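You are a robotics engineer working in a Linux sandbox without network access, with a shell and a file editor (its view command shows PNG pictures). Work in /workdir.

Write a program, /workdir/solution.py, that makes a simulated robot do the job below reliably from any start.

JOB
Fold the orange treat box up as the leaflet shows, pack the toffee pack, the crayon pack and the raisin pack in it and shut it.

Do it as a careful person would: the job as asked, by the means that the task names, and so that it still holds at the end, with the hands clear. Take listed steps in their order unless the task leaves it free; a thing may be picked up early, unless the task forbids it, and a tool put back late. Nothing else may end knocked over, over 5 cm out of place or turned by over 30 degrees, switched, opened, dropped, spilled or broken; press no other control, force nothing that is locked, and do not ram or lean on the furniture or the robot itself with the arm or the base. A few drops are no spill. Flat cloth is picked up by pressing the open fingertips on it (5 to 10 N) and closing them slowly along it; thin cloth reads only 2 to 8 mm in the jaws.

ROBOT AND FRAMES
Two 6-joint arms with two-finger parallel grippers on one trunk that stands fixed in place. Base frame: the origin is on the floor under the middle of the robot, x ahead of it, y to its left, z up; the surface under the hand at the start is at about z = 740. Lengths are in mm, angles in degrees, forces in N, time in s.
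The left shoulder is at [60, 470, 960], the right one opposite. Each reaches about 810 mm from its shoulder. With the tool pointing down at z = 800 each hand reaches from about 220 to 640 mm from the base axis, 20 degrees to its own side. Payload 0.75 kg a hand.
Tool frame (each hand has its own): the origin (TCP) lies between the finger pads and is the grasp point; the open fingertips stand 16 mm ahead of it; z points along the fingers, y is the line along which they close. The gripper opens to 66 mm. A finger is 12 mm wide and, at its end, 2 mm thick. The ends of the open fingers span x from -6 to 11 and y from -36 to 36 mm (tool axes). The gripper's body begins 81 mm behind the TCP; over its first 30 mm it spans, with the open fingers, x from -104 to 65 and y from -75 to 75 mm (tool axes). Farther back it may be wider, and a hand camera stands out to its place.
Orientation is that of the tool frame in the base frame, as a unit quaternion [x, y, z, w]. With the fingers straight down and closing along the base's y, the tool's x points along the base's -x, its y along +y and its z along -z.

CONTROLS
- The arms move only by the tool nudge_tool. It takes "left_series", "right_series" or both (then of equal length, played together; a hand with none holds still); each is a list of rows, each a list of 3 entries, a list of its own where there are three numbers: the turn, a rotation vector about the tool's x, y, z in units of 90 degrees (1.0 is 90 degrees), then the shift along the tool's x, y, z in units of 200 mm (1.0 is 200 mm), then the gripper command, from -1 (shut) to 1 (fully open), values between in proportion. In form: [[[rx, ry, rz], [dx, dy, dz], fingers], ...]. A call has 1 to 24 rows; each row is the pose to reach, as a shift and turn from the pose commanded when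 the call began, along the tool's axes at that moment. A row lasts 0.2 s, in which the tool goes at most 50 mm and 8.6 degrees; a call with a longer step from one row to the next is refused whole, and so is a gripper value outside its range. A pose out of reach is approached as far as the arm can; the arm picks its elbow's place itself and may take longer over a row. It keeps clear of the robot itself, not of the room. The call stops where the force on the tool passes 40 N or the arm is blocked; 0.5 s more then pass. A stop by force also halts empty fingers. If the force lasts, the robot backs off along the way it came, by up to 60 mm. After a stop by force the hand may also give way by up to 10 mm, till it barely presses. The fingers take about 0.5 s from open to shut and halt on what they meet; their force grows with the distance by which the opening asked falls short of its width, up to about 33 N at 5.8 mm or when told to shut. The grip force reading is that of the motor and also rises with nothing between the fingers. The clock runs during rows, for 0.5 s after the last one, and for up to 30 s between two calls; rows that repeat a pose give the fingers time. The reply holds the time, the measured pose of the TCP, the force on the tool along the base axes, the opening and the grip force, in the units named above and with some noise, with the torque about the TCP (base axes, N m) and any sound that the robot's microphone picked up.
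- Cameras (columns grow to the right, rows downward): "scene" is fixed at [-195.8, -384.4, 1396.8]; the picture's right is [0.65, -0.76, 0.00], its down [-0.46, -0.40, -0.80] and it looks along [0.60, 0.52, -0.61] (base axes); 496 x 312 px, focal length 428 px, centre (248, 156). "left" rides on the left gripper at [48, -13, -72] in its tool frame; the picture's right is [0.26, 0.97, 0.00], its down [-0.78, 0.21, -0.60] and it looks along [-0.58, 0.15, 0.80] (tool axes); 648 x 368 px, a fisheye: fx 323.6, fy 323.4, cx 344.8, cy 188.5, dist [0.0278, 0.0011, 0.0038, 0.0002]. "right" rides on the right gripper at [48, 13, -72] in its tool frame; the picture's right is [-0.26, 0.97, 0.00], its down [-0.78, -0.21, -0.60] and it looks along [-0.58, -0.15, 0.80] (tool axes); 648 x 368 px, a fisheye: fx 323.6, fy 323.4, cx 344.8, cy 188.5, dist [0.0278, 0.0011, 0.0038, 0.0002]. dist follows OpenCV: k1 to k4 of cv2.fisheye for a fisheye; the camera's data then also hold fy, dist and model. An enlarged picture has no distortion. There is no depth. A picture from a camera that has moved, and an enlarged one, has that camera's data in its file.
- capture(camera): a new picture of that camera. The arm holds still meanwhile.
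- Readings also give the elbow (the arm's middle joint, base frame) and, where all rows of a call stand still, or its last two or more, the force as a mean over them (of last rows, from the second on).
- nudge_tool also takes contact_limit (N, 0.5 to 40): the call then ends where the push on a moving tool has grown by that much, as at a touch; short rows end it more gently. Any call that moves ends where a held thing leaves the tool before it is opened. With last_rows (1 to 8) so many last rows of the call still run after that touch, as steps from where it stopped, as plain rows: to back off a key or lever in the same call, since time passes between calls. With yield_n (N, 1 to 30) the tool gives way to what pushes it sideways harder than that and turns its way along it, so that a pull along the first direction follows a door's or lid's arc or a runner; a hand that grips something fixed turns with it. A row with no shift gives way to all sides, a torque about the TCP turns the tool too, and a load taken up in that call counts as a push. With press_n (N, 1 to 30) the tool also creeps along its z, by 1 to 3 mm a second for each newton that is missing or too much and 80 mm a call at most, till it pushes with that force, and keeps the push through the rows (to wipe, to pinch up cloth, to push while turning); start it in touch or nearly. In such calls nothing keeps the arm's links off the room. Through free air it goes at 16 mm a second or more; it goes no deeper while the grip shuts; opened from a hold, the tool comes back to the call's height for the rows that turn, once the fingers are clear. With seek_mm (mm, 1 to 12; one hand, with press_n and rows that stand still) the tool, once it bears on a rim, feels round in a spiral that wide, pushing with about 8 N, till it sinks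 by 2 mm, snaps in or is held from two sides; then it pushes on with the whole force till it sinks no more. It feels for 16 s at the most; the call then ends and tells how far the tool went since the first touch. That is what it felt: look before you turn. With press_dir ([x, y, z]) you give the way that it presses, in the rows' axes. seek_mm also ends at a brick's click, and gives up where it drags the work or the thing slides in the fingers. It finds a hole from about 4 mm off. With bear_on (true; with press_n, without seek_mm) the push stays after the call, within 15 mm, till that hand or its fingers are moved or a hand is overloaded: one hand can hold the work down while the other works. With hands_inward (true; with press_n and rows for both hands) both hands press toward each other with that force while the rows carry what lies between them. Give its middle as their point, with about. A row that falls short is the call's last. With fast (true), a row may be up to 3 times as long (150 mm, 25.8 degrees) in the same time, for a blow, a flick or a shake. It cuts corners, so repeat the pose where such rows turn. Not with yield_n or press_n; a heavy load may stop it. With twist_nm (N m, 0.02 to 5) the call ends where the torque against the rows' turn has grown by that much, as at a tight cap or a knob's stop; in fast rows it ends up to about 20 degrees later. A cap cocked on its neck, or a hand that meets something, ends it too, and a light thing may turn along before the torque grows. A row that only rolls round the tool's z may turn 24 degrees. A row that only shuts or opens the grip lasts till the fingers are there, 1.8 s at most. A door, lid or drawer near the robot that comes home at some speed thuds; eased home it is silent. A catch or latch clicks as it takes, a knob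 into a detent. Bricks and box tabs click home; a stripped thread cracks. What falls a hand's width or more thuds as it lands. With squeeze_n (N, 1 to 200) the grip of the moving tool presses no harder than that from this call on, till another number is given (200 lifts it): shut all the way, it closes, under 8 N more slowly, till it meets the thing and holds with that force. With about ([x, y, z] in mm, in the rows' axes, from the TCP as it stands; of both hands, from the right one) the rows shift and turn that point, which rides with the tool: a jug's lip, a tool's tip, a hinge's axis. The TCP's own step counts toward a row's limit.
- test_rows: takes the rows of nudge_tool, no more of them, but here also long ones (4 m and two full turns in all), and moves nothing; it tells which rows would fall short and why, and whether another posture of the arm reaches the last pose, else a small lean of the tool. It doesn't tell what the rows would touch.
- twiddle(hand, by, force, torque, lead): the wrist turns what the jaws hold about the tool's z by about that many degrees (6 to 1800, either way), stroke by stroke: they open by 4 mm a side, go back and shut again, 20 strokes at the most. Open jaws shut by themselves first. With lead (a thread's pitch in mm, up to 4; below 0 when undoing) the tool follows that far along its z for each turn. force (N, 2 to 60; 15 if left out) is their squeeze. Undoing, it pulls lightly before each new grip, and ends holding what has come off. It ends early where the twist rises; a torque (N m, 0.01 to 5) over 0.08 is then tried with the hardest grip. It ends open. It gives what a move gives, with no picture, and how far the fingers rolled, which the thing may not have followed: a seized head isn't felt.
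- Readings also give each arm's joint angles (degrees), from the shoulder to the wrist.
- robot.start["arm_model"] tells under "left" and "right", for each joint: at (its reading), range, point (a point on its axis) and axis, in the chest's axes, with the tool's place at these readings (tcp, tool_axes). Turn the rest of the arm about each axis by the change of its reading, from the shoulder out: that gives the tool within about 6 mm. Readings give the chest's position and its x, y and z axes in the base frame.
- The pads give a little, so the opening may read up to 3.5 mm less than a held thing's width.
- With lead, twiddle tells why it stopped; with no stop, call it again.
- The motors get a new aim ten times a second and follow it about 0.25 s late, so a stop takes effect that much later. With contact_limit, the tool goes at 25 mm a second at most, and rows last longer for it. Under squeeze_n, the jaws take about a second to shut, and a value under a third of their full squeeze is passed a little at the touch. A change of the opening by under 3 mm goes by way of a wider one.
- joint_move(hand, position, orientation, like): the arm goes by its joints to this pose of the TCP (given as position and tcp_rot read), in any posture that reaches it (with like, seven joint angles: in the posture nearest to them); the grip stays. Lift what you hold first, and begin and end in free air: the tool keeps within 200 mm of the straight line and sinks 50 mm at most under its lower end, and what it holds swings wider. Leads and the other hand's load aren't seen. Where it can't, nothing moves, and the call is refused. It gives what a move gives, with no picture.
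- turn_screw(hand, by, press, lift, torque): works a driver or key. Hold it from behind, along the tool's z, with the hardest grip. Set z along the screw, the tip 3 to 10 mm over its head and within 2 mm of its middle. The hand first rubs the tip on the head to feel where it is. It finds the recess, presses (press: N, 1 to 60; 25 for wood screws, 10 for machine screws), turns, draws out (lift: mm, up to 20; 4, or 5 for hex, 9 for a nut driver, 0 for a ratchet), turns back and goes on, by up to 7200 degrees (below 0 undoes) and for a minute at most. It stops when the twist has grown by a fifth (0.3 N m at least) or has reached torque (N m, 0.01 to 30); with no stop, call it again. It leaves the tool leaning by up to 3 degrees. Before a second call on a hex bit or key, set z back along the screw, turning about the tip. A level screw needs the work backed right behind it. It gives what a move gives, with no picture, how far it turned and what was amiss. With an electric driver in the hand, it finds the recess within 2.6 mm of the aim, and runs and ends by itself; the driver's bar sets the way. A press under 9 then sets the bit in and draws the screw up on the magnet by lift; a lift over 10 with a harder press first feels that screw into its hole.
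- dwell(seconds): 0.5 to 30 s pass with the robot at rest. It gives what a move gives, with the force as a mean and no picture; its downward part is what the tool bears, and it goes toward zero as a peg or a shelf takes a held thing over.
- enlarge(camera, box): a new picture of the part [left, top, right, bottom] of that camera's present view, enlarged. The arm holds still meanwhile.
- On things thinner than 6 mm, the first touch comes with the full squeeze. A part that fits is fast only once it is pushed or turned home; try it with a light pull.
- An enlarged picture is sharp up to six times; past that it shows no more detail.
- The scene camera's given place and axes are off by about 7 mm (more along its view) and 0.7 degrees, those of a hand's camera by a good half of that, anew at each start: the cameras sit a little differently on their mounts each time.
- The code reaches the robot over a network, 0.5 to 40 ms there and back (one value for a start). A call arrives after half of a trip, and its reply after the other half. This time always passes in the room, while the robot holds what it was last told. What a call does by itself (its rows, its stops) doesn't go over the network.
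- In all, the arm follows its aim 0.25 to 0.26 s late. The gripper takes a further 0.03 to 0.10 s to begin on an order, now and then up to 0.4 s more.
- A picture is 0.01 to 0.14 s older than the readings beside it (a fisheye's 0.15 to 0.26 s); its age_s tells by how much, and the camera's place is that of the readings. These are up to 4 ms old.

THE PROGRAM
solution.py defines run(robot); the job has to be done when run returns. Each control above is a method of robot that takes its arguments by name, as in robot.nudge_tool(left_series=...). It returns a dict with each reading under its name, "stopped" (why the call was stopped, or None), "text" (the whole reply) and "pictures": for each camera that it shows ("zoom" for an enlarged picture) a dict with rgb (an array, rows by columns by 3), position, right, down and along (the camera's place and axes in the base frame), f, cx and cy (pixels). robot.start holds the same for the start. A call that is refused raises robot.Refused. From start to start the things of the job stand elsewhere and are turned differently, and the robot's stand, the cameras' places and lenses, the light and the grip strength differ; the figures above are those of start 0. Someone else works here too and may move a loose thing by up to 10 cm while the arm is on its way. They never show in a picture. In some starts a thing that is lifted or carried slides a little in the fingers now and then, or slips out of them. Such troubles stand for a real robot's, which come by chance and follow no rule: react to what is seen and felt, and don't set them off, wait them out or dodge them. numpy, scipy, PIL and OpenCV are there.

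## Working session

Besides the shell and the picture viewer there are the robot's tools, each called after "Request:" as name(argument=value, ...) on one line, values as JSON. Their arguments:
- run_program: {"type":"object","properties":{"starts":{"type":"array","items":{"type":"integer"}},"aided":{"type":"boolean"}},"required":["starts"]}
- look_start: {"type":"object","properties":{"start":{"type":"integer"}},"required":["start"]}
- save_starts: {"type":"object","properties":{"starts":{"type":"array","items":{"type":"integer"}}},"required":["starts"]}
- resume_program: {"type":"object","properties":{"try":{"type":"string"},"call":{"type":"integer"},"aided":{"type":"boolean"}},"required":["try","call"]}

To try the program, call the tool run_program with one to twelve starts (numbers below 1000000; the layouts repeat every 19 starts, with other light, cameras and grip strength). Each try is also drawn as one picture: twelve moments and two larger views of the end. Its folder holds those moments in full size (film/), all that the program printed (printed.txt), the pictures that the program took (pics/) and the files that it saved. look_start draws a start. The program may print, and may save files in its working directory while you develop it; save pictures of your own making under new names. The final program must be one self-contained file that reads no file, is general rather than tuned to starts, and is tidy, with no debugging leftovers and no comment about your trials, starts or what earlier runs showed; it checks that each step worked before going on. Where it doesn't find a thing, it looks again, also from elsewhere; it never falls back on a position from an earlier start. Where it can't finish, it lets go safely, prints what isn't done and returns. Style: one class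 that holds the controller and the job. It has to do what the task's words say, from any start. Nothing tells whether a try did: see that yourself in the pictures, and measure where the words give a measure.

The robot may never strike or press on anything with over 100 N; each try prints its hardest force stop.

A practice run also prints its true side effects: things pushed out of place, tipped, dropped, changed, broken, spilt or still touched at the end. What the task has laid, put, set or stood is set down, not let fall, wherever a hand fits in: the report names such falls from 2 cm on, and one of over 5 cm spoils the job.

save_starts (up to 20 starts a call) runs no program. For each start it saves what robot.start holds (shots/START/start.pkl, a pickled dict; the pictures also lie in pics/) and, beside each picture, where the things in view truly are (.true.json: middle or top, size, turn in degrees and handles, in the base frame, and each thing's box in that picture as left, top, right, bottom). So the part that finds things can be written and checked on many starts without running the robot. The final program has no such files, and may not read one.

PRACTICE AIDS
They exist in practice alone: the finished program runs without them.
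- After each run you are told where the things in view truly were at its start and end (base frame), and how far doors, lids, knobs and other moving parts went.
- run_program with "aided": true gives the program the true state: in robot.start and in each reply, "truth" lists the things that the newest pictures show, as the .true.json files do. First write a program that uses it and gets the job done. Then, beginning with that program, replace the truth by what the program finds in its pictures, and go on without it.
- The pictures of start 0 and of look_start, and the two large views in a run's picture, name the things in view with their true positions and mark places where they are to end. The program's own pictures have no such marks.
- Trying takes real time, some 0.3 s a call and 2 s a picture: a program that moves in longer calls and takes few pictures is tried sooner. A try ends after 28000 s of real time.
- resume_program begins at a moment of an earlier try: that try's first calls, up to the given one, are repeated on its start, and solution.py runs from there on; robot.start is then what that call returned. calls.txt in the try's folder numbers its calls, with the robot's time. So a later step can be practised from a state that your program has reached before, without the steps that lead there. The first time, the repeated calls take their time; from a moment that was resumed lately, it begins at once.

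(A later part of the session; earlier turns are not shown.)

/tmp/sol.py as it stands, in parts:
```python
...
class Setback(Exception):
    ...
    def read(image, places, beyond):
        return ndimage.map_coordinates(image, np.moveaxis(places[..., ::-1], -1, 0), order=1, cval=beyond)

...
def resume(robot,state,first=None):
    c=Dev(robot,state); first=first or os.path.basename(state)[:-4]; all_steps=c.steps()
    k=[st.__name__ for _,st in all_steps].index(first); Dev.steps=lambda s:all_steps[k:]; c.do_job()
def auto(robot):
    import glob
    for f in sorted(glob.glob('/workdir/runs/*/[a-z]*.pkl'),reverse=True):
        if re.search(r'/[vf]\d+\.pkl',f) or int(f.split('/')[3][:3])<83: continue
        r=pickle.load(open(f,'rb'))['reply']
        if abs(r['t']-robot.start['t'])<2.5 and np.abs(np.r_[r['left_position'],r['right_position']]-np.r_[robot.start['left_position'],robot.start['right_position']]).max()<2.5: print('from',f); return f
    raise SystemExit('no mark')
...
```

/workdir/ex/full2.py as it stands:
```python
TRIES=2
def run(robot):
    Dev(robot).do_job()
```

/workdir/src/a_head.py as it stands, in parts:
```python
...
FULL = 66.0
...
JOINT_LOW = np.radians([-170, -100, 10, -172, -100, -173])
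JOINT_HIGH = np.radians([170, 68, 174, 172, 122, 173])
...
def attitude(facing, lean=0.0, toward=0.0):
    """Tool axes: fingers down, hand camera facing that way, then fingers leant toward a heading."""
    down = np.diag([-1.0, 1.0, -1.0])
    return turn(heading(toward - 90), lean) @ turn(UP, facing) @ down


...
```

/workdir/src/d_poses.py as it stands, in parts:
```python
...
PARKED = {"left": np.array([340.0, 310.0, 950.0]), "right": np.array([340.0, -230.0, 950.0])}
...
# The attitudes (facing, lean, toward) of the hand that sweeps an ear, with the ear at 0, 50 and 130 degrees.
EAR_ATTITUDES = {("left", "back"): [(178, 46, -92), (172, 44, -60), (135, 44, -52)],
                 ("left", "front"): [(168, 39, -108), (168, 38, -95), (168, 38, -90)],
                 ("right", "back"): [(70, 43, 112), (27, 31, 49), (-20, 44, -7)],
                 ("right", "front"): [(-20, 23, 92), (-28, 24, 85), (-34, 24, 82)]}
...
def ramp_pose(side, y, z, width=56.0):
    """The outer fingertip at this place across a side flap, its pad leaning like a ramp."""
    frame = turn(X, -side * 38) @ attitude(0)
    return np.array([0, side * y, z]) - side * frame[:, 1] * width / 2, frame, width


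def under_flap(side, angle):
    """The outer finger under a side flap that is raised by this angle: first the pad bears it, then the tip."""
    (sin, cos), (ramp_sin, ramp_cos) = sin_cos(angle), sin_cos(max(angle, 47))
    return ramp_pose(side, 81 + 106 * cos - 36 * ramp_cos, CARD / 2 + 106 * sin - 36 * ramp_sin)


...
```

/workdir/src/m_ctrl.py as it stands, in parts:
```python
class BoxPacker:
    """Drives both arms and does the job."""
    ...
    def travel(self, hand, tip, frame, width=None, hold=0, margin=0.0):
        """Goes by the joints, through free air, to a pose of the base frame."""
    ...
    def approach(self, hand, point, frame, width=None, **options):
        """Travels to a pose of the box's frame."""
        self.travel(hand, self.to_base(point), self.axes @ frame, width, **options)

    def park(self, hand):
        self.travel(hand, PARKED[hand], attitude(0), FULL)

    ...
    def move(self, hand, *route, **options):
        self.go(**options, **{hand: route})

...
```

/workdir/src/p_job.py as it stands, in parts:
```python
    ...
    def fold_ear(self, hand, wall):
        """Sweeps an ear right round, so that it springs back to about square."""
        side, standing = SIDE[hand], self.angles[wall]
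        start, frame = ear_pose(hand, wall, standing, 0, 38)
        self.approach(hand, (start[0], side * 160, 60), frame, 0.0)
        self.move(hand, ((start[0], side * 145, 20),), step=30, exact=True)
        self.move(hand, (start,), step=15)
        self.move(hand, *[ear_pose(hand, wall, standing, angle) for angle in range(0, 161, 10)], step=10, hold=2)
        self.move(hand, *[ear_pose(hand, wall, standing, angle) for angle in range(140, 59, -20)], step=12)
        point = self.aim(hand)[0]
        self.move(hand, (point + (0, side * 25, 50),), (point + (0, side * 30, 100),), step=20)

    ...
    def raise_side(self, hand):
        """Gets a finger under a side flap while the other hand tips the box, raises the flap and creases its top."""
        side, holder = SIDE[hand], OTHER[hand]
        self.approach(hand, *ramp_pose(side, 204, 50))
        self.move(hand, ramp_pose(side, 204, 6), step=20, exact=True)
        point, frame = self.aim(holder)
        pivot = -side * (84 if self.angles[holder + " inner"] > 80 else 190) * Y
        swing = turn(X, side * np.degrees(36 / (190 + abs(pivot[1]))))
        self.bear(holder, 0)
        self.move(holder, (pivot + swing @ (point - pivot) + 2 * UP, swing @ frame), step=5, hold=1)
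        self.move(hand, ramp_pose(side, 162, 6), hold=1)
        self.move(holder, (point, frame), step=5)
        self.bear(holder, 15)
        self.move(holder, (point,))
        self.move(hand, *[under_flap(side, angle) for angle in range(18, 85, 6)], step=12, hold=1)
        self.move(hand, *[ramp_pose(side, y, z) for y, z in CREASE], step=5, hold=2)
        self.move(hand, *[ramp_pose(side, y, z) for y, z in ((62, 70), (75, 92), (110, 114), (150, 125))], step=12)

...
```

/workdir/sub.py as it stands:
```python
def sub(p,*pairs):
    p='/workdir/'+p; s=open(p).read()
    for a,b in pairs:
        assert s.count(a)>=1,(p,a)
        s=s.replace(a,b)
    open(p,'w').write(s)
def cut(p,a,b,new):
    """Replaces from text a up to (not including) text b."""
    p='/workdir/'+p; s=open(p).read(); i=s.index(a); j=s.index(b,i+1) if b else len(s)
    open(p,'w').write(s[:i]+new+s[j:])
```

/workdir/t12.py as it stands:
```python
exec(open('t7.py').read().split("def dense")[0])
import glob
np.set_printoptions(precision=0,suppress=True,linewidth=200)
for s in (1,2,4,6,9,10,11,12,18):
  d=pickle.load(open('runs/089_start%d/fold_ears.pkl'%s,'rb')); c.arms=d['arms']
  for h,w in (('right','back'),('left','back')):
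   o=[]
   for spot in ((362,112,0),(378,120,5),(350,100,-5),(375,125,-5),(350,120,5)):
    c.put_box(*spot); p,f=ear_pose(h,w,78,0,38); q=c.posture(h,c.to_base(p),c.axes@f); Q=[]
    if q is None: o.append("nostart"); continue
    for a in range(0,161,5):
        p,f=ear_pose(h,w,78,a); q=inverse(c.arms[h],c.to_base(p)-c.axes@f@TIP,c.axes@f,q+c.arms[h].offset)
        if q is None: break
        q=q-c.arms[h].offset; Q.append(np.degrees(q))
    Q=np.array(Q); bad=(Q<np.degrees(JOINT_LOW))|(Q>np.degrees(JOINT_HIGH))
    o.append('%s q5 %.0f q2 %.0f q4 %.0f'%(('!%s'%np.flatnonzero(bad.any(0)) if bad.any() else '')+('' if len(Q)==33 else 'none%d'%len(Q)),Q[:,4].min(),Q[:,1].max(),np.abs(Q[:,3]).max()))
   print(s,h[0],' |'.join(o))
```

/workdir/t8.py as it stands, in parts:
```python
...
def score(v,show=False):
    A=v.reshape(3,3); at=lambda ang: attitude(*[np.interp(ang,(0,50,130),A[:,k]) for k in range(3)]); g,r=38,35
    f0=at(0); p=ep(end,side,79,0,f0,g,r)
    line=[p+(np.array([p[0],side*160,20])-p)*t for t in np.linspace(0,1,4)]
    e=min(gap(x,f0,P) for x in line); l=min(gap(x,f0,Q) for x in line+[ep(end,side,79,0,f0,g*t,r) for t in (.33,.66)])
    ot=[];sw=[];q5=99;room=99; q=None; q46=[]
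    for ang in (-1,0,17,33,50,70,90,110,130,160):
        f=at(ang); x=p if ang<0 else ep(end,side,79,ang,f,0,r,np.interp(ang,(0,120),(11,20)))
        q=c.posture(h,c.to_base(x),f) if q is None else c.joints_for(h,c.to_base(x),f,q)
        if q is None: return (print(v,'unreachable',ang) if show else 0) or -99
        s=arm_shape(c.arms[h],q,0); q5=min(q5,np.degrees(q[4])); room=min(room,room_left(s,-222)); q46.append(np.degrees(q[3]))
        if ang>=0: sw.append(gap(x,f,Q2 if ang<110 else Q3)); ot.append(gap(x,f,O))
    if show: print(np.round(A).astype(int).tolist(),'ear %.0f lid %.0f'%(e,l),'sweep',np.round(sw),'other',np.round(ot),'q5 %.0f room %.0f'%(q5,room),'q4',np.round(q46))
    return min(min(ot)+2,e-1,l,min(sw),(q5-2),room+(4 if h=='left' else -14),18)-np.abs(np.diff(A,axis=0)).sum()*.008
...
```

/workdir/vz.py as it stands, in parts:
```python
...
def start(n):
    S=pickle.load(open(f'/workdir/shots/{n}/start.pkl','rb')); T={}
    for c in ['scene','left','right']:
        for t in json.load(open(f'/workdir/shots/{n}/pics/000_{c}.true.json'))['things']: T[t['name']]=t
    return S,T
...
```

```bash
cd /workdir && python3 - <<'E'
s=open('t8.py').read()
s=s.replace("q=None; q46=[]","q=None; q46=[]; jm=99")
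s=s.replace("q46.append(np.degrees(q[3]))","q46.append(np.degrees(q[3])); jm=min(jm,(np.degrees(np.minimum(JOINT_HIGH-q,q-JOINT_LOW))*[1,1,1,.6,1,.6]).min())")
s=s.replace("for ang in (-1,0,17","for ang in (-2,-1,0,17").replace("x=p if ang<0 else","x=p+(0,side*14,8) if ang==-2 else p if ang<0 else")
s=s.replace("'q4',np.round(q46))","'jm %.0f'%jm)").replace("(q5-2),","(q5-2),jm,").replace("line=[p+(np.array([p[0],side*160,20])-p)*t","line=[p+np.array([0,side*42,40])*t*(1,1,t)")
open('t8.py','w').write(s)
E
(python3 t8.py left back "[(177,44,-82,172,44,-60,135,44,-56)]" 500 > v/o1;  python3 t8.py right back "[(-10,44,95,-21,30,60,-21,30,30)]" 900 >> v/o1 & python3 t8.py right back "[(60,42,100,27,31,55,-20,36,20),(30,42,94,0,34,60,-29,30,25)]" 900 > v/o3 & wait; cat v/o1 v/o3)
```

```text
[[177, 44, -82], [172, 44, -60], [135, 44, -56]] ear 11 lid 9 sweep [ 9.  9. 21. 26. 10.  9. 16. 17.  4.] other [77. 70. 59. 46. 35. 28. 26. 26. 20.] q5 24 room 12 jm 16
[[182, 46, -83], [172, 46, -60], [125, 46, -53]] ear 11 lid 13 sweep [13. 13. 21. 27. 14. 13. 23. 23. 10.] other [79. 70. 59. 44. 32. 25. 21. 21. 19.] q5 27 room 9 jm 11
[[-10, 44, 95], [-21, 30, 60], [-21, 30, 30]] ear 19 lid 12 sweep [10.  3. -2. -5.  1. 10. 23. 20.  9.] other [88. 69. 54. 46. 38. 32. 29. 25. 25.] q5 19 room 24 jm 13
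[[10, 46, 76], [22, 33, 61], [-32, 35, 12]] ear 12 lid 11 sweep [10. 11. 14. 15. 20. 22. 28. 23. 11.] other [63. 53. 46. 43. 33. 24. 20. 23. 16.] q5 12 room 26 jm 11
[[60, 42, 100], [27, 31, 55], [-20, 36, 20]] ear 14 lid 18 sweep [20. 15. 14. 16. 19. 21. 29. 24. 12.] other [94. 75. 55. 42. 32. 25. 18. 16. 18.] q5 18 room 26 jm 12
[[60, 39, 99], [28, 33, 50], [-18, 37, 25]] ear 13 lid 16 sweep [17. 14. 16. 18. 22. 23. 29. 24. 12.] other [92. 72. 52. 37. 28. 23. 16. 14. 12.] q5 15 room 35 jm 12
[[30, 42, 94], [0, 34, 60], [-29, 30, 25]] ear 15 lid 8 sweep [ 9.  3.  8. 10. 14. 18. 26. 20.  9.] other [86. 67. 54. 44. 36. 29. 27. 28. 27.] q5 14 room 27 jm 14
[[17, 46, 78], [15, 35, 65], [-10, 35, 32]] ear 12 lid 11 sweep [10. 11. 15. 11. 18. 19. 26. 24. 11.] other [64. 56. 50. 46. 37. 29. 21. 16. 12.] q5 13 room 24 jm 17
```

```bash
cd /workdir && python3 - <<'E'
from sub import sub
sub('src/d_poses.py',('[(178, 46, -92), (172, 44, -60), (135, 44, -52)]','[(180, 45, -83), (172, 45, -60), (132, 45, -56)]'),
('[(70, 43, 112), (27, 31, 49), (-20, 44, -7)]','[(60, 41, 100), (27, 31, 55), (-20, 36, 24)]'),
('-side * 38) @','-side * 34) @'),('max(angle, 47)','max(angle, 51)'))
sub('src/p_job.py',('''        self.approach(hand, (start[0], side * 160, 60), frame, 0.0)
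        self.move(hand, ((start[0], side * 145, 20),), step=30, exact=True)
''','''        self.approach(hand, start + (0, side * 42, 45), frame, 0.0)
        self.move(hand, (start + (0, side * 18, 10),), step=30, exact=True)
'''),('ramp_pose(side, 204, 50)','ramp_pose(side, 202, 50)'),('ramp_pose(side, 204, 6)','ramp_pose(side, 202, 6)'),('ramp_pose(side, 162, 6)','ramp_pose(side, 165, 6)'))
E
python3 t12.py | grep -E '!|no' ; ./b ex/full2.py; ./ma 13 0 2>&1 | grep -v -E 'crank_wall|fold_tuck:|shut:|room 1[012]$|lid has sprung' | cut -c1-150 | head -70
```

```text
== 13 0 mock ok t=838 travel=357 calls=411 pics=50
   # 129 fold_ear:1213<fold_ears  ROOM table 34 room 8
   # 137 fold_ear:1214<fold_ears  ROOM table 37 room 9
   # 212 let_go:1085<fold_side  ROOM table 46 room 8
   # 213 travel:866<park  ROOM table 110 room 9
== 0 0 mock ok t=899 travel=373 calls=441 pics=52
   # 118 fold_ear:1213<fold_ears  ROOM table 34 room 9
   # 201 let_go:1085<fold_side  ROOM table 46 room 9
Not done: shutting the lid.
```

```bash
cd /workdir && cat > ex/res2.py <<'E'
TRIES=2
LAST='fold_sides'
_steps=BoxPacker.steps
def _upto(s):
    a=_steps(s); return a[:[f.__name__ for _,f in a].index(LAST)+1]
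BoxPacker.steps=_upto
def run(robot):
    resume(robot,auto(robot))
E
./b ex/res2.py
```

```text
(no output)
```

Request:
resume_program(try="083_start13", call=202, aided=true)

```text
start 13: the program ran to its end; ended at 590 s after 97 calls; force stops 0; side effects: none; picture: runs/090_start13/film.png
truly, at the start (base frame, mm): orange treat box middle [300.0, 144.0, 741.0], turned -116.0 degrees; toffee pack middle [253.0, -137.0, 749.0], turned -102.0 degrees; orange treat box inside top [303.0, 143.0, 743.0], turned -116.0 degrees; crayon pack middle [499.0, -55.0, 748.0], turned -62.0 degrees; raisin pack middle [516.0, -132.0, 749.0], turned -66.0 degrees; orange treat box left back ear middle [412.0, 203.0, 741.0], turned to 0.0 degrees (shut 90.0, open 0.0); orange treat box back wall middle [368.0, 111.0, 741.0], turned to -0.0 degrees (shut 90.0, open 0.0); orange treat box right lid wing middle [396.0, -3.0, 741.0], turned to 0.0 degrees (shut 90.0, open 0.0); orange treat box left outer wall middle [347.0, 241.0, 741.0], turned to -0.0 degrees (shut 90.0, open 0.0); orange treat box left lid wing middle [475.0, 158.0, 741.0], turned to 0.0 degrees (shut 90.0, open 0.0); orange treat box left wall top middle [360.0, 266.0, 741.0], turned to -0.0 degrees (shut 90.0, open 0.0); orange treat box lid middle [435.0, 78.0, 741.0], turned to -0.0 degrees (shut 90.0, open 0.0); orange treat box left inner wall middle [371.0, 291.0, 741.0], turned to 0.0 degrees (shut 90.0, open 0.0); orange treat box right back ear middle [322.0, 20.0, 741.0], turned to 0.0 degrees (shut 90.0, open 0.0); orange treat box left front ear middle [278.0, 269.0, 741.0], turned to -0.0 degrees (shut 90.0, open 0.0); orange treat box front wall middle [232.0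, 178.0, 741.0], turned to 0.0 degrees (shut 90.0, open 0.0)
truly, at the end (base frame, mm): orange treat box middle [358.0, 57.0, 741.0], turned -89.0 degrees; toffee pack middle [297.0, -178.0, 749.0], turned -90.0 degrees; orange treat box inside top [362.0, 57.0, 743.0], turned -89.0 degrees; crayon pack middle [388.0, -177.0, 748.0], turned -90.0 degrees; raisin pack middle [516.0, -132.0, 749.0], turned -66.0 degrees; orange treat box left lid wing middle [417.0, 148.0, 841.0], turned to 0.1 degrees (shut 90.0, open 0.0); handle tip middle [309.0, 392.0, 746.0], turned 0.0 degrees; orange treat box left wall top middle [357.0, 138.0, 791.0], turned to 82.6 degrees (shut 90.0, open 0.0); orange treat box right lid wing middle [418.0, -31.0, 841.0], turned to 1.4 degrees (shut 90.0, open 0.0); handle tip middle [309.0, 440.0, 746.0], turned 0.0 degrees; orange treat box left outer wall middle [357.0, 141.0, 766.0], turned to 89.4 degrees (shut 90.0, open 0.0); tipped twine middle [420.0, 416.0, 742.0]; orange treat box left front ear middle [326.0, 137.0, 766.0], turned to 89.4 degrees (shut 90.0, open 0.0); orange treat box left inner wall middle [357.0, 134.0, 768.0], turned to 96.5 degrees (shut 90.0, open 0.0); orange treat box left back ear middle [388.0, 138.0, 767.0], turned to 89.4 degrees (shut 90.0, open 0.0); orange treat box tuck flap middle [423.0, 58.0, 911.0], turned to -0.0 degrees (shut 90.0, open 0.0)
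truly, parts that move: orange treat box left back ear turns from 90 (shut) to 0 (open) degrees: 0 at the start, 0 to 96.8 on the way, 89.4 at the end; orange treat box back wall turns from 90 (shut) to 0 (open) degrees: -0 at the start, -0 to 92.6 on the way, 84.8 at the end; orange treat box right lid wing turns from 90 (shut) to 0 (open) degrees: 0 at the start, 0 to 4.8 on the way, 1.4 at the end; orange treat box left outer wall turns from 90 (shut) to 0 (open) degrees: -0 at the start, -0 to 90.9 on the way, 89.4 at the end; orange treat box left lid wing turns from 90 (shut) to 0 (open) degrees: 0 at the start, 0 to 0.1 on the way, 0.1 at the end; orange treat box left wall top turns from 90 (shut) to 0 (open) degrees: -0 at the start, -0 to 94.2 on the way, 82.6 at the end; orange treat box lid turns from 90 (shut) to 0 (open) degrees: -0 at the start, -1 to 4.3 on the way, 0.8 at the end; orange treat box left inner wall turns from 90 (shut) to 0 (open) degrees: 0 at the start, 0 to 110.5 on the way, 96.5 at the end
The box is folded, packed and shut.
```

```bash
cd /workdir; cat runs/090_start13/out.txt | cut -c1-150; W=135 ./ev 090_start13 250 36 50 | grep -v travel
```

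```text
from /workdir/runs/088_start13/fold_sides.pkl
MARK fold_sides call 202 t 397.7 wall 0 {} 06:37:46
  look 218 g191 0.99 at[357.3 111.7 -2.2] z1 err[1.3 2.7 -0.2] F=84~1(84) B=85~1(84)
  look 232 g200 0.98 at[359.8 111.2 -1.3] z1 err[0.8 3.2 -0.3] ro=48~1 rt=24~5 ri=23~5(4)
   ! 245 heard: click
  look 264 g138 0.97 at[359.6 105.8 0.9] z0 err[1.6 -1.2 0.9] F=85~1(87) B=87~1(85)
  look 276 g126 0.94 at[361.7 106.5 -0.2] z-0 err[2.7 -0.5 0.8] lo=47~1 lt=28~8 li=21~9(1)
   ! 284 heard: click
  look 297 g137 0.99 at[359.7 57.7 1.4] z0 err[1.7 0.7 0.4] F=86~1(86) B=86~1
The box is folded, packed and shut.
214 hold_front L[-53 30 32] e[0 0 -1] F[-2 2 2] w30 box[-2 -2 1] 0 F=78 B=86
215 grip L[-52 30 33] e[0 0 0] F[0 -1 2] w2 box[-1 -2 1] 0 F=88 B=84
216 hold_front L[-53 36 32] e[0 6 -1] F[0 -6 10] w2 box[-1 2 1] -2 F=85 B=84
220 raise_side R[0 -178 22] e[0 0 0] F[-2 -2 2] w55 box[-1 -3 1] 0 F=84 B=84
224 raise_side L[-52 27 53] e[0 0 0] F[2 -3 -4] w2 box[1 -8 20] 2 t10 F=82 ro=-7 lo=5 B=84
225 raise_side R[0 -143 21] e[0 -1 0] F[-2 -4 2] w56 box[0 -7 19] 2 t9 F=82 lo=4 B=84
226 raise_side L[-51 23 34] e[1 0 0] F[-3 5 7] w2 box[1 -8 3] 2 t2 ri=5 rt=6 ro=10 F=88
227 raise_side L[-52 27 32] e[1 5 -2] F[-1 -4 11] w2 box[2 -5 2] 1 t1 ri=6 rt=6 F=86 ro=11
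228 raise_side R[1 -66 83] e[1 -1 -3] F[-3 -5 0] w56 box[2 -4 1] 1 ri=3 rt=5 F=85 ro=86
229 raise_side R[3 -40 67] e[3 -2 4] F[-1 -6 11] w55 box[2 -4 0] 1 ri=17 rt=82 F=85 ro=92 rbe=102 rfe=113 B=82
230 raise_side R[-1 -127 138] e[-1 0 -2] F[3 4 -1] w55 box[2 -4 1] 1 F=85 ri=4 rt=41 B=82 ro=49
234 push_up_back R[124 -88 89] e[0 0 0] F[-4 -4 1] w0 box[-1 -3 1] -1 F=84 B=82
235 push_up_back R[53 -91 89] e[0 -3 -5] F[6 3 -2] w0 box[-1 -3 3] -1 t2 rw=3 F=87 ri=4 rt=41 ro=46 B=93
236 push_up_back R[99 -150 114] e[0 0 -5] F[4 4 -1] w0 box[-1 -3 1] -1 F=84 B=86 ri=4
238 roll_side R[0 -190 52] e[0 -3 0] F[-1 1 2] w45 box[-1 -3 1] -1 F=84 ri=4 rt=41 ro=46 B=86
241 roll_side R[0 -95 67] e[0 0 -1] F[-2 -6 0] w45 box[-1 -3 1] -1 rt=50 ri=4 F=84 ro=87
242 roll_side R[0 -74 38] e[0 4 3] F[0 0 3] w41 box[-1 -3 0] -1 rt=93 ri=24 ro=89 F=84 B=85
243 roll_side R[0 -72 17] e[0 2 1] F[-1 -3 2] w29 box[-1 -3 0] -1 ri=58 ro=89 rt=94 F=85 B=85
244 roll_side R[3 -79 18] e[3 0 2] F[2 5 1] w8 box[1 0 0] 0 ri=111 ro=90 rt=69 F=84 B=85
245 roll_side R[0 -80 12] e[0 0 5] F[7 -4 25] w8 box[0 -1 0] -1 ri=96 ro=90 rt=84 F=84 B=85
247 loosen R[0 -80 13] e[0 0 0] F[-2 -4 0] w21 box[0 -1 1] -1 ri=95 ro=89 rt=84 F=84 B=85
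249 loosen R[0 -80 13] e[0 0 0] F[-1 -1 0] w23 box[0 -1 1] -1 ri=95 ro=89 rt=84 F=84 B=85
250 let_go R[0 -139 110] e[0 1 -2] F[2 6 -1] w23 box[0 -1 1] -1 F=84 rt=84 ro=89 ri=95 B=85
252 loosen L[-54 32 31] e[-1 1 0] F[-1 1 0] w26 box[0 -1 0] -1 F=84 rt=84 ro=89 ri=95 B=85
253 let_go L[-75 130 105] e[0 -2 3] F[3 -2 -3] w26 box[0 -1 0] -1 rt=84 ro=89 ri=95
256 hold_front R[-57 -43 67] e[0 -1 -1] F[-2 -4 1] w29 box[0 -1 0] -1 rt=84 F=84 ri=95 ro=89 B=85
260 hold_front R[-52 -21 34] e[0 0 0] F[-2 -3 1] w29 box[0 -1 0] -1 F=84 ri=95 rt=84 ro=89 B=85
261 grip R[-53 -20 34] e[-1 1 0] F[0 -1 5] w2 box[-1 0 1] 0 F=86 ri=95 rt=84 ro=89 B=85
262 hold_front R[-54 -25 34] e[-1 -3 0] F[3 7 11] w2 box[-2 -4 1] 1 t1 F=87 ri=95 rt=84 ro=89 B=85
266 raise_side L[-1 178 21] e[-1 0 0] F[-3 -1 2] w56 box[-2 0 3] -1 t1 F=87 ri=95 rt=84 ro=89
268 raise_side R[-52 -19 42] e[0 0 -2] F[1 4 -3] w2 box[0 3 12] -2 t7 F=87 ri=95 rt=84 ro=89
269 raise_side L[-1 141 21] e[-1 0 0] F[-3 2 1] w56 box[0 2 12] -2 t7 F=87 ri=95 rt=84 ro=89
270 raise_side R[-52 -13 36] e[1 0 1] F[-2 -4 2] w2 box[1 4 3] -3 t1 li=6 lt=6 F=88 lo=12 ri=95 rt=84 ro=89
271 raise_side R[-53 -15 34] e[0 0 0] F[2 9 22] w2 box[0 2 4] -3 t3 li=6 lt=7 F=88 lo=12 ri=95 rt=84 ro=89
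272 raise_side L[0 66 86] e[0 1 0] F[-3 4 1] w56 box[0 2 2] -3 t1 li=3 F=84 lt=5 ri=95 rt=84 lo=88 ro=89
273 raise_side L[1 38 65] e[1 0 2] F[0 1 5] w55 box[0 1 1] -3 li=10 F=84 lt=90 lo=91 lbe=97 lfe=96 ri=95 rt=84 ro=89
274 raise_side L[0 126 142] e[0 0 2] F[3 -2 -2] w56 box[0 1 2] -2 F=84 ri=95 rt=84 ro=89 lt=45 B=85
278 roll_side L[0 187 53] e[0 0 0] F[0 0 1] w45 box[-3 0 2] -1 F=84 ri=95 rt=84 lt=45 ro=89 lo=48 B=85
280 roll_side L[1 96 69] e[1 1 0] F[-2 4 1] w45 box[-3 0 2] -1 lt=57 F=84 lo=82 ri=95 rt=84 ro=89
281 roll_side L[1 75 37] e[1 -3 2] F[-2 2 4] w42 box[-3 -1 1] -1 lt=94 li=25 lo=89 F=84 ri=95 rt=84 ro=89
282 roll_side L[1 72 18] e[1 -2 2] F[-1 1 4] w30 box[-3 -1 1] -1 li=56 lo=89 lt=94 F=84 ri=95 rt=84 ro=89 B=85
283 roll_side L[3 81 19] e[3 1 3] F[1 1 0] w8 box[-2 -2 1] -1 li=110 lo=90 lt=70 F=85 ri=95 rt=84 ro=89
284 roll_side L[2 81 13] e[2 1 5] F[2 7 24] w8 box[-2 -2 1] -1 li=98 lo=90 lt=83 F=85 ri=95 rt=84 ro=89
286 loosen L[3 81 13] e[0 0 0] F[0 1 0] w21 box[-2 -2 2] -1 li=96 lo=89 lt=83 F=85 ri=95 rt=84 ro=89
288 loosen L[3 81 13] e[0 0 0] F[0 1 0] w23 box[-2 -2 2] -1 li=96 lo=89 lt=83 F=85 ri=95 rt=84 ro=89
289 let_go L[4 142 115] e[1 0 1] F[2 -3 -2] w23 box[-2 -2 2] -1 F=85 ri=95 rt=84 ro=89 lt=83 B=85 lo=89
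291 slide R[-54 -15 35] e[0 1 0] F[2 5 -2] w2 box[-1 4 3] -1 t1 F=86 ri=95 rt=84 ro=89 B=85 li=96 lt=83 lo=89
292 slide R[-55 -20 34] e[0 -3 0] F[2 5 9] w2 box[-3 0 2] 0 F=86 ri=95 rt=84 ro=89 B=85 li=96 lt=83 lo=89
294 loosen R[-54 -19 35] e[0 0 0] F[1 0 1] w26 box[-2 2 1] 1 F=86 ri=95 rt=84 ro=89 B=85 li=96 lt=83 lo=89
295 let_go R[-74 -117 106] e[2 2 0] F[2 4 -2] w26 box[-2 2 1] 1 rt=84 ro=89 ri=95 F=86 B=85
```

```bash
cd /workdir && python3 - <<'E'
from sub import sub
sub('src/p_job.py',('np.degrees(36 / (190','np.degrees(31 / (190'))
sub('src/m_ctrl.py',('self.travel(hand, PARKED[hand], attitude(0), FULL)','self.travel(hand, PARKED[hand], attitude(0), FULL)'))
E
./b ex/full2.py; ./ma 19 22 2>&1 | grep -v -E 'crank_wall|fold_tuck:|shut:|room 1[012]$|lid has sprung|room [89]$' | cut -c1-150 | head
```

```text
== 19 0 mock ok t=820 travel=352 calls=400 pics=49
   # 201 let_go:1085<fold_side  ROOM table 46 room 7
== 22 0 mock ok t=842 travel=358 calls=411 pics=50
```

Request:
run_program(starts=[19,20,2,22,4,24,7,27,12,33,34,35], aided=true)

```text
start 19: the program ran to its end; ended at 1107 s after 598 calls; force stops 0; side effects: none; picture: runs/091_start19/film.png
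truly, at the start (base frame, mm): orange treat box middle [400.0, 152.0, 741.0], turned -62.0 degrees; toffee pack middle [276.0, -139.0, 749.0], turned -56.0 degrees; orange treat box inside top [404.0, 154.0, 743.0], turned -62.0 degrees; crayon pack middle [388.0, -91.0, 748.0], turned -65.0 degrees; raisin pack middle [421.0, -159.0, 749.0], turned -90.0 degrees; orange treat box front wall middle [334.0, 116.0, 741.0], turned to 0.0 degrees (shut 90.0, open 0.0); orange treat box left outer wall middle [349.0, 247.0, 741.0], turned to -0.0 degrees (shut 90.0, open 0.0); orange treat box back wall middle [467.0, 188.0, 741.0], turned to -0.0 degrees (shut 90.0, open 0.0); orange treat box left front ear middle [286.0, 206.0, 741.0], turned to -0.0 degrees (shut 90.0, open 0.0); orange treat box left wall top middle [336.0, 271.0, 741.0], turned to -0.0 degrees (shut 90.0, open 0.0); orange treat box left back ear middle [417.0, 277.0, 741.0], turned to 0.0 degrees (shut 90.0, open 0.0); orange treat box right outer wall middle [452.0, 57.0, 741.0], turned to -0.0 degrees (shut 90.0, open 0.0); orange treat box left inner wall middle [323.0, 295.0, 741.0], turned to 0.0 degrees (shut 90.0, open 0.0); orange treat box right front ear middle [383.0, 26.0, 741.0], turned to -0.0 degrees (shut 90.0, open 0.0); orange treat box right back ear middle [514.0, 97.0, 741.0], turned to 0.0 degrees (shut 90.0, open 0.0); orange treat box lid middle [533.0, 223.0, 741.0], turned to -0.0 degrees (shut 90.0, open 0.0)
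truly, at the end (base frame, mm): orange treat box middle [396.0, 81.0, 741.0], turned -91.0 degrees; orange treat box inside top [400.0, 81.0, 743.0], turned -91.0 degrees; orange treat box left wall top middle [398.0, 161.0, 791.0], turned to 83.5 degrees (shut 90.0, open 0.0); handle tip middle [309.0, 392.0, 746.0], turned 0.0 degrees; orange treat box left front ear middle [365.0, 162.0, 767.0], turned to 89.5 degrees (shut 90.0, open 0.0); orange treat box left outer wall middle [398.0, 164.0, 766.0], turned to 89.4 degrees (shut 90.0, open 0.0); orange treat box left inner wall middle [398.0, 157.0, 768.0], turned to 95.6 degrees (shut 90.0, open 0.0); orange treat box left lid wing middle [397.0, 153.0, 771.0], turned to 88.7 degrees (shut 90.0, open 0.0); tipped twine middle [420.0, 416.0, 742.0]; mug middle [597.0, -330.0, 927.0], turned -160.0 degrees; orange treat box right wall top middle [395.0, 1.0, 791.0], turned to 82.6 degrees (shut 90.0, open 0.0); orange treat box lid middle [396.0, 81.0, 788.0], turned to 91.1 degrees (shut 90.0, open 0.0); ball of twine middle [573.0, 367.0, 776.0], turned -60.0 degrees; eyelet bucket middle [360.0, 565.0, 812.0], turned 147.0 degrees; orange treat box front wall middle [342.0, 82.0, 765.0], turned to 82.8 degrees (shut 90.0, open 0.0); orange treat box tuck flap middle [347.0, 82.0, 765.0], turned to 88.2 degrees (shut 90.0, open 0.0)
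truly, parts that move: orange treat box front wall turns from 90 (shut) to 0 (open) degrees: 0 at the start, 0 to 146.3 on the way, 82.8 at the end; orange treat box left outer wall turns from 90 (shut) to 0 (open) degrees: -0 at the start, -0.1 to 90.4 on the way, 89.4 at the end; orange treat box back wall turns from 90 (shut) to 0 (open) degrees: -0 at the start, -0 to 92.7 on the way, 91.6 at the end; orange treat box left front ear turns from 90 (shut) to 0 (open) degrees: -0 at the start, -38.7 to 151.5 on the way, 89.5 at the end; orange treat box left wall top turns from 90 (shut) to 0 (open) degrees: -0 at the start, -0.6 to 97.2 on the way, 83.5 at the end; orange treat box left back ear turns from 90 (shut) to 0 (open) degrees: 0 at the start, -38.8 to 164.5 on the way, 89.4 at the end; orange treat box right outer wall turns from 90 (shut) to 0 (open) degrees: -0 at the start, -0.2 to 91.7 on the way, 89.4 at the end; orange treat box left inner wall turns from 90 (shut) to 0 (open) degrees: 0 at the start, 0 to 110.3 on the way, 95.6 at the end
Setback while folding the wings: the right hand cannot reach [430. -61. 853.].
The box is folded, packed and shut.

start 20: the program ran to its end; ended at 712 s after 371 calls; force stops 0; side effects: none; picture: runs/091_start20/film.png
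truly, at the start (base frame, mm): orange treat box middle [301.0, 156.0, 741.0], turned -80.0 degrees; toffee pack middle [288.0, -147.0, 749.0], turned -65.0 degrees; orange treat box inside top [304.0, 157.0, 743.0], turned -80.0 degrees; crayon pack middle [526.0, -20.0, 748.0], turned -84.0 degrees; raisin pack middle [424.0, -157.0, 749.0], turned -95.0 degrees; orange treat box right inner wall middle [330.0, -4.0, 741.0], turned to 0.0 degrees (shut 90.0, open 0.0); orange treat box right wall top middle [325.0, 23.0, 741.0], turned to -0.0 degrees (shut 90.0, open 0.0); orange treat box right outer wall middle [320.0, 50.0, 741.0], turned to -0.0 degrees (shut 90.0, open 0.0); orange treat box right front ear middle [245.0, 43.0, 741.0], turned to -0.0 degrees (shut 90.0, open 0.0); orange treat box right back ear middle [392.0, 69.0, 741.0], turned to 0.0 degrees (shut 90.0, open 0.0); orange treat box back wall middle [375.0, 170.0, 741.0], turned to -0.0 degrees (shut 90.0, open 0.0); orange treat box front wall middle [226.0, 143.0, 741.0], turned to 0.0 degrees (shut 90.0, open 0.0); orange treat box left outer wall middle [281.0, 263.0, 741.0], turned to -0.0 degrees (shut 90.0, open 0.0); orange treat box left back ear middle [356.0, 270.0, 741.0], turned to 0.0 degrees (shut 90.0, open 0.0); mug middle [597.0, -330.0, 927.0], turned -160.0 degrees; orange treat box lid middle [449.0, 183.0, 741.0], turned to -0.0 degrees (shut 90.0, open 0.0)
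truly, at the end (base frame, mm): orange treat box middle [355.0, 64.0, 741.0], turned -87.0 degrees; toffee pack middle [354.0, 60.0, 752.0], turned -84.0 degrees; orange treat box inside top [359.0, 64.0, 743.0], turned -87.0 degrees; crayon pack middle [583.0, -174.0, 748.0], turned -88.0 degrees; raisin pack middle [355.0, 110.0, 752.0], turned -87.0 degrees; orange treat box left lid wing middle [409.0, 156.0, 841.0], turned to 0.1 degrees (shut 90.0, open 0.0); handle tip middle [309.0, 392.0, 746.0], turned 0.0 degrees; orange treat box left wall top middle [351.0, 144.0, 791.0], turned to 84.5 degrees (shut 90.0, open 0.0); orange treat box right lid wing middle [418.0, -22.0, 841.0], turned to 4.6 degrees (shut 90.0, open 0.0); orange treat box left outer wall middle [351.0, 147.0, 766.0], turned to 89.4 degrees (shut 90.0, open 0.0); tipped twine middle [420.0, 416.0, 742.0]; orange treat box left front ear middle [320.0, 142.0, 766.0], turned to 89.4 degrees (shut 90.0, open 0.0); orange treat box left inner wall middle [351.0, 140.0, 767.0], turned to 94.6 degrees (shut 90.0, open 0.0); orange treat box tuck flap middle [419.0, 67.0, 911.0], turned to -0.0 degrees (shut 90.0, open 0.0); orange treat box left back ear middle [382.0, 146.0, 766.0], turned to 89.4 degrees (shut 90.0, open 0.0); orange treat box right wall top middle [360.0, -16.0, 791.0], turned to 83.1 degrees (shut 90.0, open 0.0)
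truly, parts that move: orange treat box right inner wall turns from 90 (shut) to 0 (open) degrees: 0 at the start, 0 to 110.7 on the way, 95.9 at the end; orange treat box right wall top turns from 90 (shut) to 0 (open) degrees: -0 at the start, -0 to 88.5 on the way, 83.1 at the end; orange treat box right outer wall turns from 90 (shut) to 0 (open) degrees: -0 at the start, -0.1 to 91.6 on the way, 89.4 at the end; orange treat box right front ear turns from 90 (shut) to 0 (open) degrees: -0 at the start, -24.7 to 161.5 on the way, 89.4 at the end; orange treat box right back ear turns from 90 (shut) to 0 (open) degrees: 0 at the start, -14 to 154.2 on the way, 89.4 at the end; orange treat box back wall turns from 90 (shut) to 0 (open) degrees: -0 at the start, -0 to 92.6 on the way, 85.1 at the end; orange treat box front wall turns from 90 (shut) to 0 (open) degrees: 0 at the start, 0 to 146.1 on the way, 85.8 at the end; orange treat box left outer wall turns from 90 (shut) to 0 (open) degrees: -0 at the start, -0.1 to 90.8 on the way, 89.4 at the end
Setback while packing: the crayon pack is not in the fingers.
Setback while packing: the crayon pack is out of the hand's reach.
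Not done: packing, folding the wings, folding the tuck flap, shutting the lid.

start 2: the program ran to its end; ended at 978 s after 518 calls; force stops 0; side effects: none; picture: runs/091_start2/film.png
truly, at the start (base frame, mm): orange treat box middle [371.0, 100.0, 741.0], turned -81.0 degrees; toffee pack middle [311.0, -162.0, 749.0], turned -96.0 degrees; orange treat box inside top [375.0, 101.0, 743.0], turned -81.0 degrees; crayon pack middle [408.0, -173.0, 748.0], turned -83.0 degrees; raisin pack middle [524.0, -33.0, 749.0], turned -93.0 degrees; orange treat box back wall middle [447.0, 112.0, 741.0], turned to -0.0 degrees (shut 90.0, open 0.0); orange treat box left back ear middle [429.0, 213.0, 741.0], turned to 0.0 degrees (shut 90.0, open 0.0); orange treat box left outer wall middle [354.0, 207.0, 741.0], turned to -0.0 degrees (shut 90.0, open 0.0); orange treat box left wall top middle [350.0, 234.0, 741.0], turned to -0.0 degrees (shut 90.0, open 0.0); orange treat box front wall middle [297.0, 88.0, 741.0], turned to 0.0 degrees (shut 90.0, open 0.0); orange treat box lid middle [520.0, 124.0, 741.0], turned to -0.0 degrees (shut 90.0, open 0.0); orange treat box left front ear middle [282.0, 189.0, 741.0], turned to -0.0 degrees (shut 90.0, open 0.0); orange treat box left lid wing middle [507.0, 212.0, 741.0], turned to 0.0 degrees (shut 90.0, open 0.0); orange treat box left inner wall middle [346.0, 261.0, 741.0], turned to 0.0 degrees (shut 90.0, open 0.0); orange treat box right back ear middle [461.0, 11.0, 741.0], turned to 0.0 degrees (shut 90.0, open 0.0); orange treat box right outer wall middle [388.0, -7.0, 741.0], turned to -0.0 degrees (shut 90.0, open 0.0)
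truly, at the end (base frame, mm): orange treat box inside top [390.0, 73.0, 743.0], turned -89.0 degrees; orange treat box left wall top middle [384.0, 153.0, 791.0], turned to 83.6 degrees (shut 90.0, open 0.0); handle tip middle [309.0, 392.0, 746.0], turned 0.0 degrees; orange treat box left front ear middle [351.0, 152.0, 767.0], turned to 89.8 degrees (shut 90.0, open 0.0); orange treat box left outer wall middle [384.0, 156.0, 766.0], turned to 89.4 degrees (shut 90.0, open 0.0); orange treat box left inner wall middle [384.0, 149.0, 768.0], turned to 95.5 degrees (shut 90.0, open 0.0); orange treat box left lid wing middle [384.0, 145.0, 771.0], turned to 88.7 degrees (shut 90.0, open 0.0); handle tip middle [309.0, 440.0, 746.0], turned 0.0 degrees; orange treat box right wall top middle [388.0, -7.0, 791.0], turned to 82.1 degrees (shut 90.0, open 0.0); mug middle [597.0, -330.0, 927.0], turned -160.0 degrees; orange treat box right front ear middle [355.0, -8.0, 767.0], turned to 89.7 degrees (shut 90.0, open 0.0); orange treat box lid middle [386.0, 73.0, 788.0], turned to 91.1 degrees (shut 90.0, open 0.0); orange treat box right outer wall middle [388.0, -11.0, 766.0], turned to 89.5 degrees (shut 90.0, open 0.0); orange treat box right inner wall middle [388.0, -4.0, 768.0], turned to 97.0 degrees (shut 90.0, open 0.0); orange treat box right lid wing middle [387.0, 0.0, 771.0], turned to 88.7 degrees (shut 90.0, open 0.0); eyelet bucket middle [360.0, 565.0, 812.0], turned 147.0 degrees
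truly, parts that move: orange treat box back wall turns from 90 (shut) to 0 (open) degrees: -0 at the start, -0 to 92.7 on the way, 91.6 at the end; orange treat box left back ear turns from 90 (shut) to 0 (open) degrees: 0 at the start, -39.9 to 161.2 on the way, 89.4 at the end; orange treat box left outer wall turns from 90 (shut) to 0 (open) degrees: -0 at the start, -0.9 to 90.5 on the way, 89.4 at the end; orange treat box left wall top turns from 90 (shut) to 0 (open) degrees: -0 at the start, -0.3 to 96.5 on the way, 83.6 at the end; orange treat box front wall turns from 90 (shut) to 0 (open) degrees: 0 at the start, -0.1 to 146.4 on the way, 82.7 at the end; orange treat box lid turns from 90 (shut) to 0 (open) degrees: -0 at the start, -4.7 to 91.4 on the way, 91.1 at the end; orange treat box left front ear turns from 90 (shut) to 0 (open) degrees: -0 at the start, -37.6 to 154.3 on the way, 89.8 at the end; orange treat box left lid wing turns from 90 (shut) to 0 (open) degrees: 0 at the start, -13 to 146.1 on the way, 88.7 at the end
The box is folded, packed and shut.

start 22: the program ran to its end; ended at 1039 s after 546 calls; force stops 1, the hardest at 40 N; side effects: none; picture: runs/091_start22/film.png
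truly, at the start (base frame, mm): orange treat box middle [320.0, 91.0, 741.0], turned -64.0 degrees; toffee pack middle [257.0, -163.0, 749.0], turned -57.0 degrees; orange treat box inside top [323.0, 92.0, 743.0], turned -64.0 degrees; crayon pack middle [524.0, -23.0, 748.0], turned -87.0 degrees; raisin pack middle [493.0, -107.0, 749.0], turned -101.0 degrees; orange treat box back wall middle [389.0, 124.0, 741.0], turned to -0.0 degrees (shut 90.0, open 0.0); orange treat box lid middle [455.0, 156.0, 741.0], turned to -0.0 degrees (shut 90.0, open 0.0); orange treat box right back ear middle [431.0, 31.0, 741.0], turned to 0.0 degrees (shut 90.0, open 0.0); orange treat box left back ear middle [343.0, 215.0, 741.0], turned to 0.0 degrees (shut 90.0, open 0.0); orange treat box right lid wing middle [495.0, 76.0, 741.0], turned to 0.0 degrees (shut 90.0, open 0.0); orange treat box left lid wing middle [418.0, 237.0, 741.0], turned to 0.0 degrees (shut 90.0, open 0.0); orange treat box right outer wall middle [367.0, -7.0, 741.0], turned to -0.0 degrees (shut 90.0, open 0.0); orange treat box left outer wall middle [273.0, 188.0, 741.0], turned to -0.0 degrees (shut 90.0, open 0.0); orange treat box tuck flap middle [519.0, 186.0, 741.0], turned to -0.0 degrees (shut 90.0, open 0.0); orange treat box front wall middle [252.0, 58.0, 741.0], turned to 0.0 degrees (shut 90.0, open 0.0); orange treat box right wall top middle [379.0, -32.0, 741.0], turned to -0.0 degrees (shut 90.0, open 0.0)
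truly, at the end (base frame, mm): orange treat box middle [367.0, 85.0, 741.0], turned -89.0 degrees; orange treat box inside top [371.0, 85.0, 743.0], turned -89.0 degrees; orange treat box left wall top middle [366.0, 165.0, 791.0], turned to 79.4 degrees (shut 90.0, open 0.0); orange treat box left front ear middle [333.0, 164.0, 767.0], turned to 89.5 degrees (shut 90.0, open 0.0); orange treat box left outer wall middle [366.0, 168.0, 766.0], turned to 89.5 degrees (shut 90.0, open 0.0); orange treat box left inner wall middle [366.0, 161.0, 768.0], turned to 99.7 degrees (shut 90.0, open 0.0); orange treat box left lid wing middle [366.0, 157.0, 771.0], turned to 88.7 degrees (shut 90.0, open 0.0); tipped twine middle [420.0, 416.0, 742.0]; ball of twine middle [531.0, 312.0, 776.0], turned -58.0 degrees; orange treat box right wall top middle [369.0, 4.0, 791.0], turned to 82.2 degrees (shut 90.0, open 0.0); mug middle [597.0, -330.0, 927.0], turned -160.0 degrees; orange treat box lid middle [368.0, 85.0, 788.0], turned to 91.3 degrees (shut 90.0, open 0.0); orange treat box right front ear middle [336.0, 4.0, 767.0], turned to 89.8 degrees (shut 90.0, open 0.0); orange treat box right outer wall middle [369.0, 1.0, 766.0], turned to 89.5 degrees (shut 90.0, open 0.0); orange treat box right inner wall middle [369.0, 8.0, 768.0], turned to 96.9 degrees (shut 90.0, open 0.0); orange treat box front wall middle [313.0, 83.0, 765.0], turned to 82.5 degrees (shut 90.0, open 0.0)
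truly, parts that move: orange treat box back wall turns from 90 (shut) to 0 (open) degrees: -0 at the start, -0 to 91.4 on the way, 91.4 at the end; orange treat box lid turns from 90 (shut) to 0 (open) degrees: -0 at the start, -5.5 to 91.5 on the way, 91.3 at the end; orange treat box right back ear turns from 90 (shut) to 0 (open) degrees: 0 at the start, -21.8 to 163 on the way, 89.4 at the end; orange treat box left back ear turns from 90 (shut) to 0 (open) degrees: 0 at the start, -39.9 to 157.5 on the way, 89.4 at the end; orange treat box right lid wing turns from 90 (shut) to 0 (open) degrees: 0 at the start, -4.2 to 147.6 on the way, 88.7 at the end; orange treat box left lid wing turns from 90 (shut) to 0 (open) degrees: 0 at the start, -14.8 to 146 on the way, 88.7 at the end; orange treat box right outer wall turns from 90 (shut) to 0 (open) degrees: -0 at the start, -0.4 to 91.2 on the way, 89.5 at the end; orange treat box left outer wall turns from 90 (shut) to 0 (open) degrees: -0 at the start, -0.7 to 90.2 on the way, 89.5 at the end
Setback while laying it out: the toffee pack is not in the fingers.
Setback while raising the front and back walls: a move was cut short: stopped in row 6 (left hand): the force on the tool passed its limit at 40 N (the readings are from after the stop); the commanded pose is now the measured one.
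The box is folded, packed and shut.

start 4: the program ran to its end; ended at 1083 s after 573 calls; force stops 1, the hardest at 43 N; side effects: none; picture: runs/091_start4/film.png
truly, at the start (base frame, mm): orange treat box middle [372.0, 101.0, 741.0], turned -117.0 degrees; toffee pack middle [262.0, -110.0, 749.0], turned -96.0 degrees; orange treat box inside top [375.0, 99.0, 743.0], turned -117.0 degrees; crayon pack middle [360.0, -141.0, 748.0], turned -96.0 degrees; raisin pack middle [453.0, -165.0, 749.0], turned -65.0 degrees; mug middle [597.0, -330.0, 927.0], turned -160.0 degrees; orange treat box right inner wall middle [297.0, -44.0, 741.0], turned to 0.0 degrees (shut 90.0, open 0.0); orange treat box right back ear middle [391.0, -24.0, 741.0], turned to 0.0 degrees (shut 90.0, open 0.0); orange treat box right lid wing middle [465.0, -49.0, 741.0], turned to 0.0 degrees (shut 90.0, open 0.0); orange treat box front wall middle [305.0, 135.0, 741.0], turned to 0.0 degrees (shut 90.0, open 0.0); orange treat box right wall top middle [309.0, -20.0, 741.0], turned to -0.0 degrees (shut 90.0, open 0.0); orange treat box right outer wall middle [322.0, 5.0, 741.0], turned to -0.0 degrees (shut 90.0, open 0.0); orange treat box left front ear middle [352.0, 225.0, 741.0], turned to -0.0 degrees (shut 90.0, open 0.0); orange treat box right front ear middle [259.0, 44.0, 741.0], turned to -0.0 degrees (shut 90.0, open 0.0); orange treat box left outer wall middle [421.0, 196.0, 741.0], turned to -0.0 degrees (shut 90.0, open 0.0); orange treat box back wall middle [440.0, 66.0, 741.0], turned to -0.0 degrees (shut 90.0, open 0.0)
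truly, at the end (base frame, mm): orange treat box inside top [390.0, 73.0, 743.0], turned -88.0 degrees; orange treat box left wall top middle [383.0, 153.0, 791.0], turned to 83.9 degrees (shut 90.0, open 0.0); handle tip middle [309.0, 392.0, 746.0], turned 0.0 degrees; orange treat box left front ear middle [351.0, 152.0, 767.0], turned to 89.4 degrees (shut 90.0, open 0.0); orange treat box left outer wall middle [383.0, 156.0, 766.0], turned to 89.4 degrees (shut 90.0, open 0.0); orange treat box left inner wall middle [383.0, 149.0, 768.0], turned to 95.2 degrees (shut 90.0, open 0.0); orange treat box left lid wing middle [383.0, 145.0, 771.0], turned to 88.7 degrees (shut 90.0, open 0.0); handle tip middle [309.0, 440.0, 746.0], turned 0.0 degrees; tipped twine middle [420.0, 416.0, 742.0]; orange treat box right wall top middle [388.0, -7.0, 791.0], turned to 83.7 degrees (shut 90.0, open 0.0); mug middle [597.0, -330.0, 927.0], turned -160.0 degrees; orange treat box lid middle [386.0, 73.0, 788.0], turned to 91.1 degrees (shut 90.0, open 0.0); orange treat box right front ear middle [356.0, -8.0, 767.0], turned to 89.4 degrees (shut 90.0, open 0.0); orange treat box right outer wall middle [388.0, -11.0, 766.0], turned to 89.4 degrees (shut 90.0, open 0.0); eyelet bucket middle [360.0, 565.0, 812.0], turned 147.0 degrees; orange treat box right inner wall middle [388.0, -4.0, 768.0], turned to 95.4 degrees (shut 90.0, open 0.0)
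truly, parts that move: orange treat box right inner wall turns from 90 (shut) to 0 (open) degrees: 0 at the start, 0 to 110.3 on the way, 95.4 at the end; orange treat box right back ear turns from 90 (shut) to 0 (open) degrees: 0 at the start, -21.3 to 161.8 on the way, 89.4 at the end; orange treat box right lid wing turns from 90 (shut) to 0 (open) degrees: 0 at the start, -1.9 to 146.6 on the way, 88.7 at the end; orange treat box front wall turns from 90 (shut) to 0 (open) degrees: 0 at the start, 0 to 146 on the way, 82.9 at the end; orange treat box right wall top turns from 90 (shut) to 0 (open) degrees: -0 at the start, -0 to 97.4 on the way, 83.7 at the end; orange treat box right outer wall turns from 90 (shut) to 0 (open) degrees: -0 at the start, -0.2 to 91.3 on the way, 89.4 at the end; orange treat box left front ear turns from 90 (shut) to 0 (open) degrees: -0 at the start, -38 to 149.4 on the way, 89.4 at the end; orange treat box right front ear turns from 90 (shut) to 0 (open) degrees: -0 at the start, -26.9 to 154.8 on the way, 89.4 at the end
Setback while raising the front and back walls: a move was cut short: stopped in row 12 (right hand): the force on the tool passed its limit at 43 N (the readings are from after the stop); the commanded pose is now the measured one.
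The box is folded, packed and shut.

start 24: the program ran to its end; ended at 956 s after 503 calls; force stops 0; side effects: none; picture: runs/091_start24/film.png
truly, at the start (base frame, mm): orange treat box middle [399.0, 89.0, 741.0], turned -88.0 degrees; toffee pack middle [337.0, -168.0, 749.0], turned -99.0 degrees; orange treat box inside top [403.0, 89.0, 743.0], turned -88.0 degrees; crayon pack middle [540.0, -110.0, 748.0], turned -93.0 degrees; raisin pack middle [519.0, -186.0, 749.0], turned -90.0 degrees; orange treat box right inner wall middle [405.0, -74.0, 741.0], turned to 0.0 degrees (shut 90.0, open 0.0); orange treat box right wall top middle [404.0, -47.0, 741.0], turned to -0.0 degrees (shut 90.0, open 0.0); orange treat box right front ear middle [328.0, -16.0, 741.0], turned to -0.0 degrees (shut 90.0, open 0.0); orange treat box front wall middle [323.0, 86.0, 741.0], turned to 0.0 degrees (shut 90.0, open 0.0); orange treat box right outer wall middle [403.0, -19.0, 741.0], turned to -0.0 degrees (shut 90.0, open 0.0); orange treat box left front ear middle [321.0, 188.0, 741.0], turned to -0.0 degrees (shut 90.0, open 0.0); orange treat box left outer wall middle [395.0, 197.0, 741.0], turned to -0.0 degrees (shut 90.0, open 0.0); orange treat box right back ear middle [477.0, -11.0, 741.0], turned to 0.0 degrees (shut 90.0, open 0.0); orange treat box left wall top middle [394.0, 224.0, 741.0], turned to -0.0 degrees (shut 90.0, open 0.0); orange treat box back wall middle [475.0, 91.0, 741.0], turned to -0.0 degrees (shut 90.0, open 0.0); orange treat box left inner wall middle [393.0, 251.0, 741.0], turned to 0.0 degrees (shut 90.0, open 0.0)
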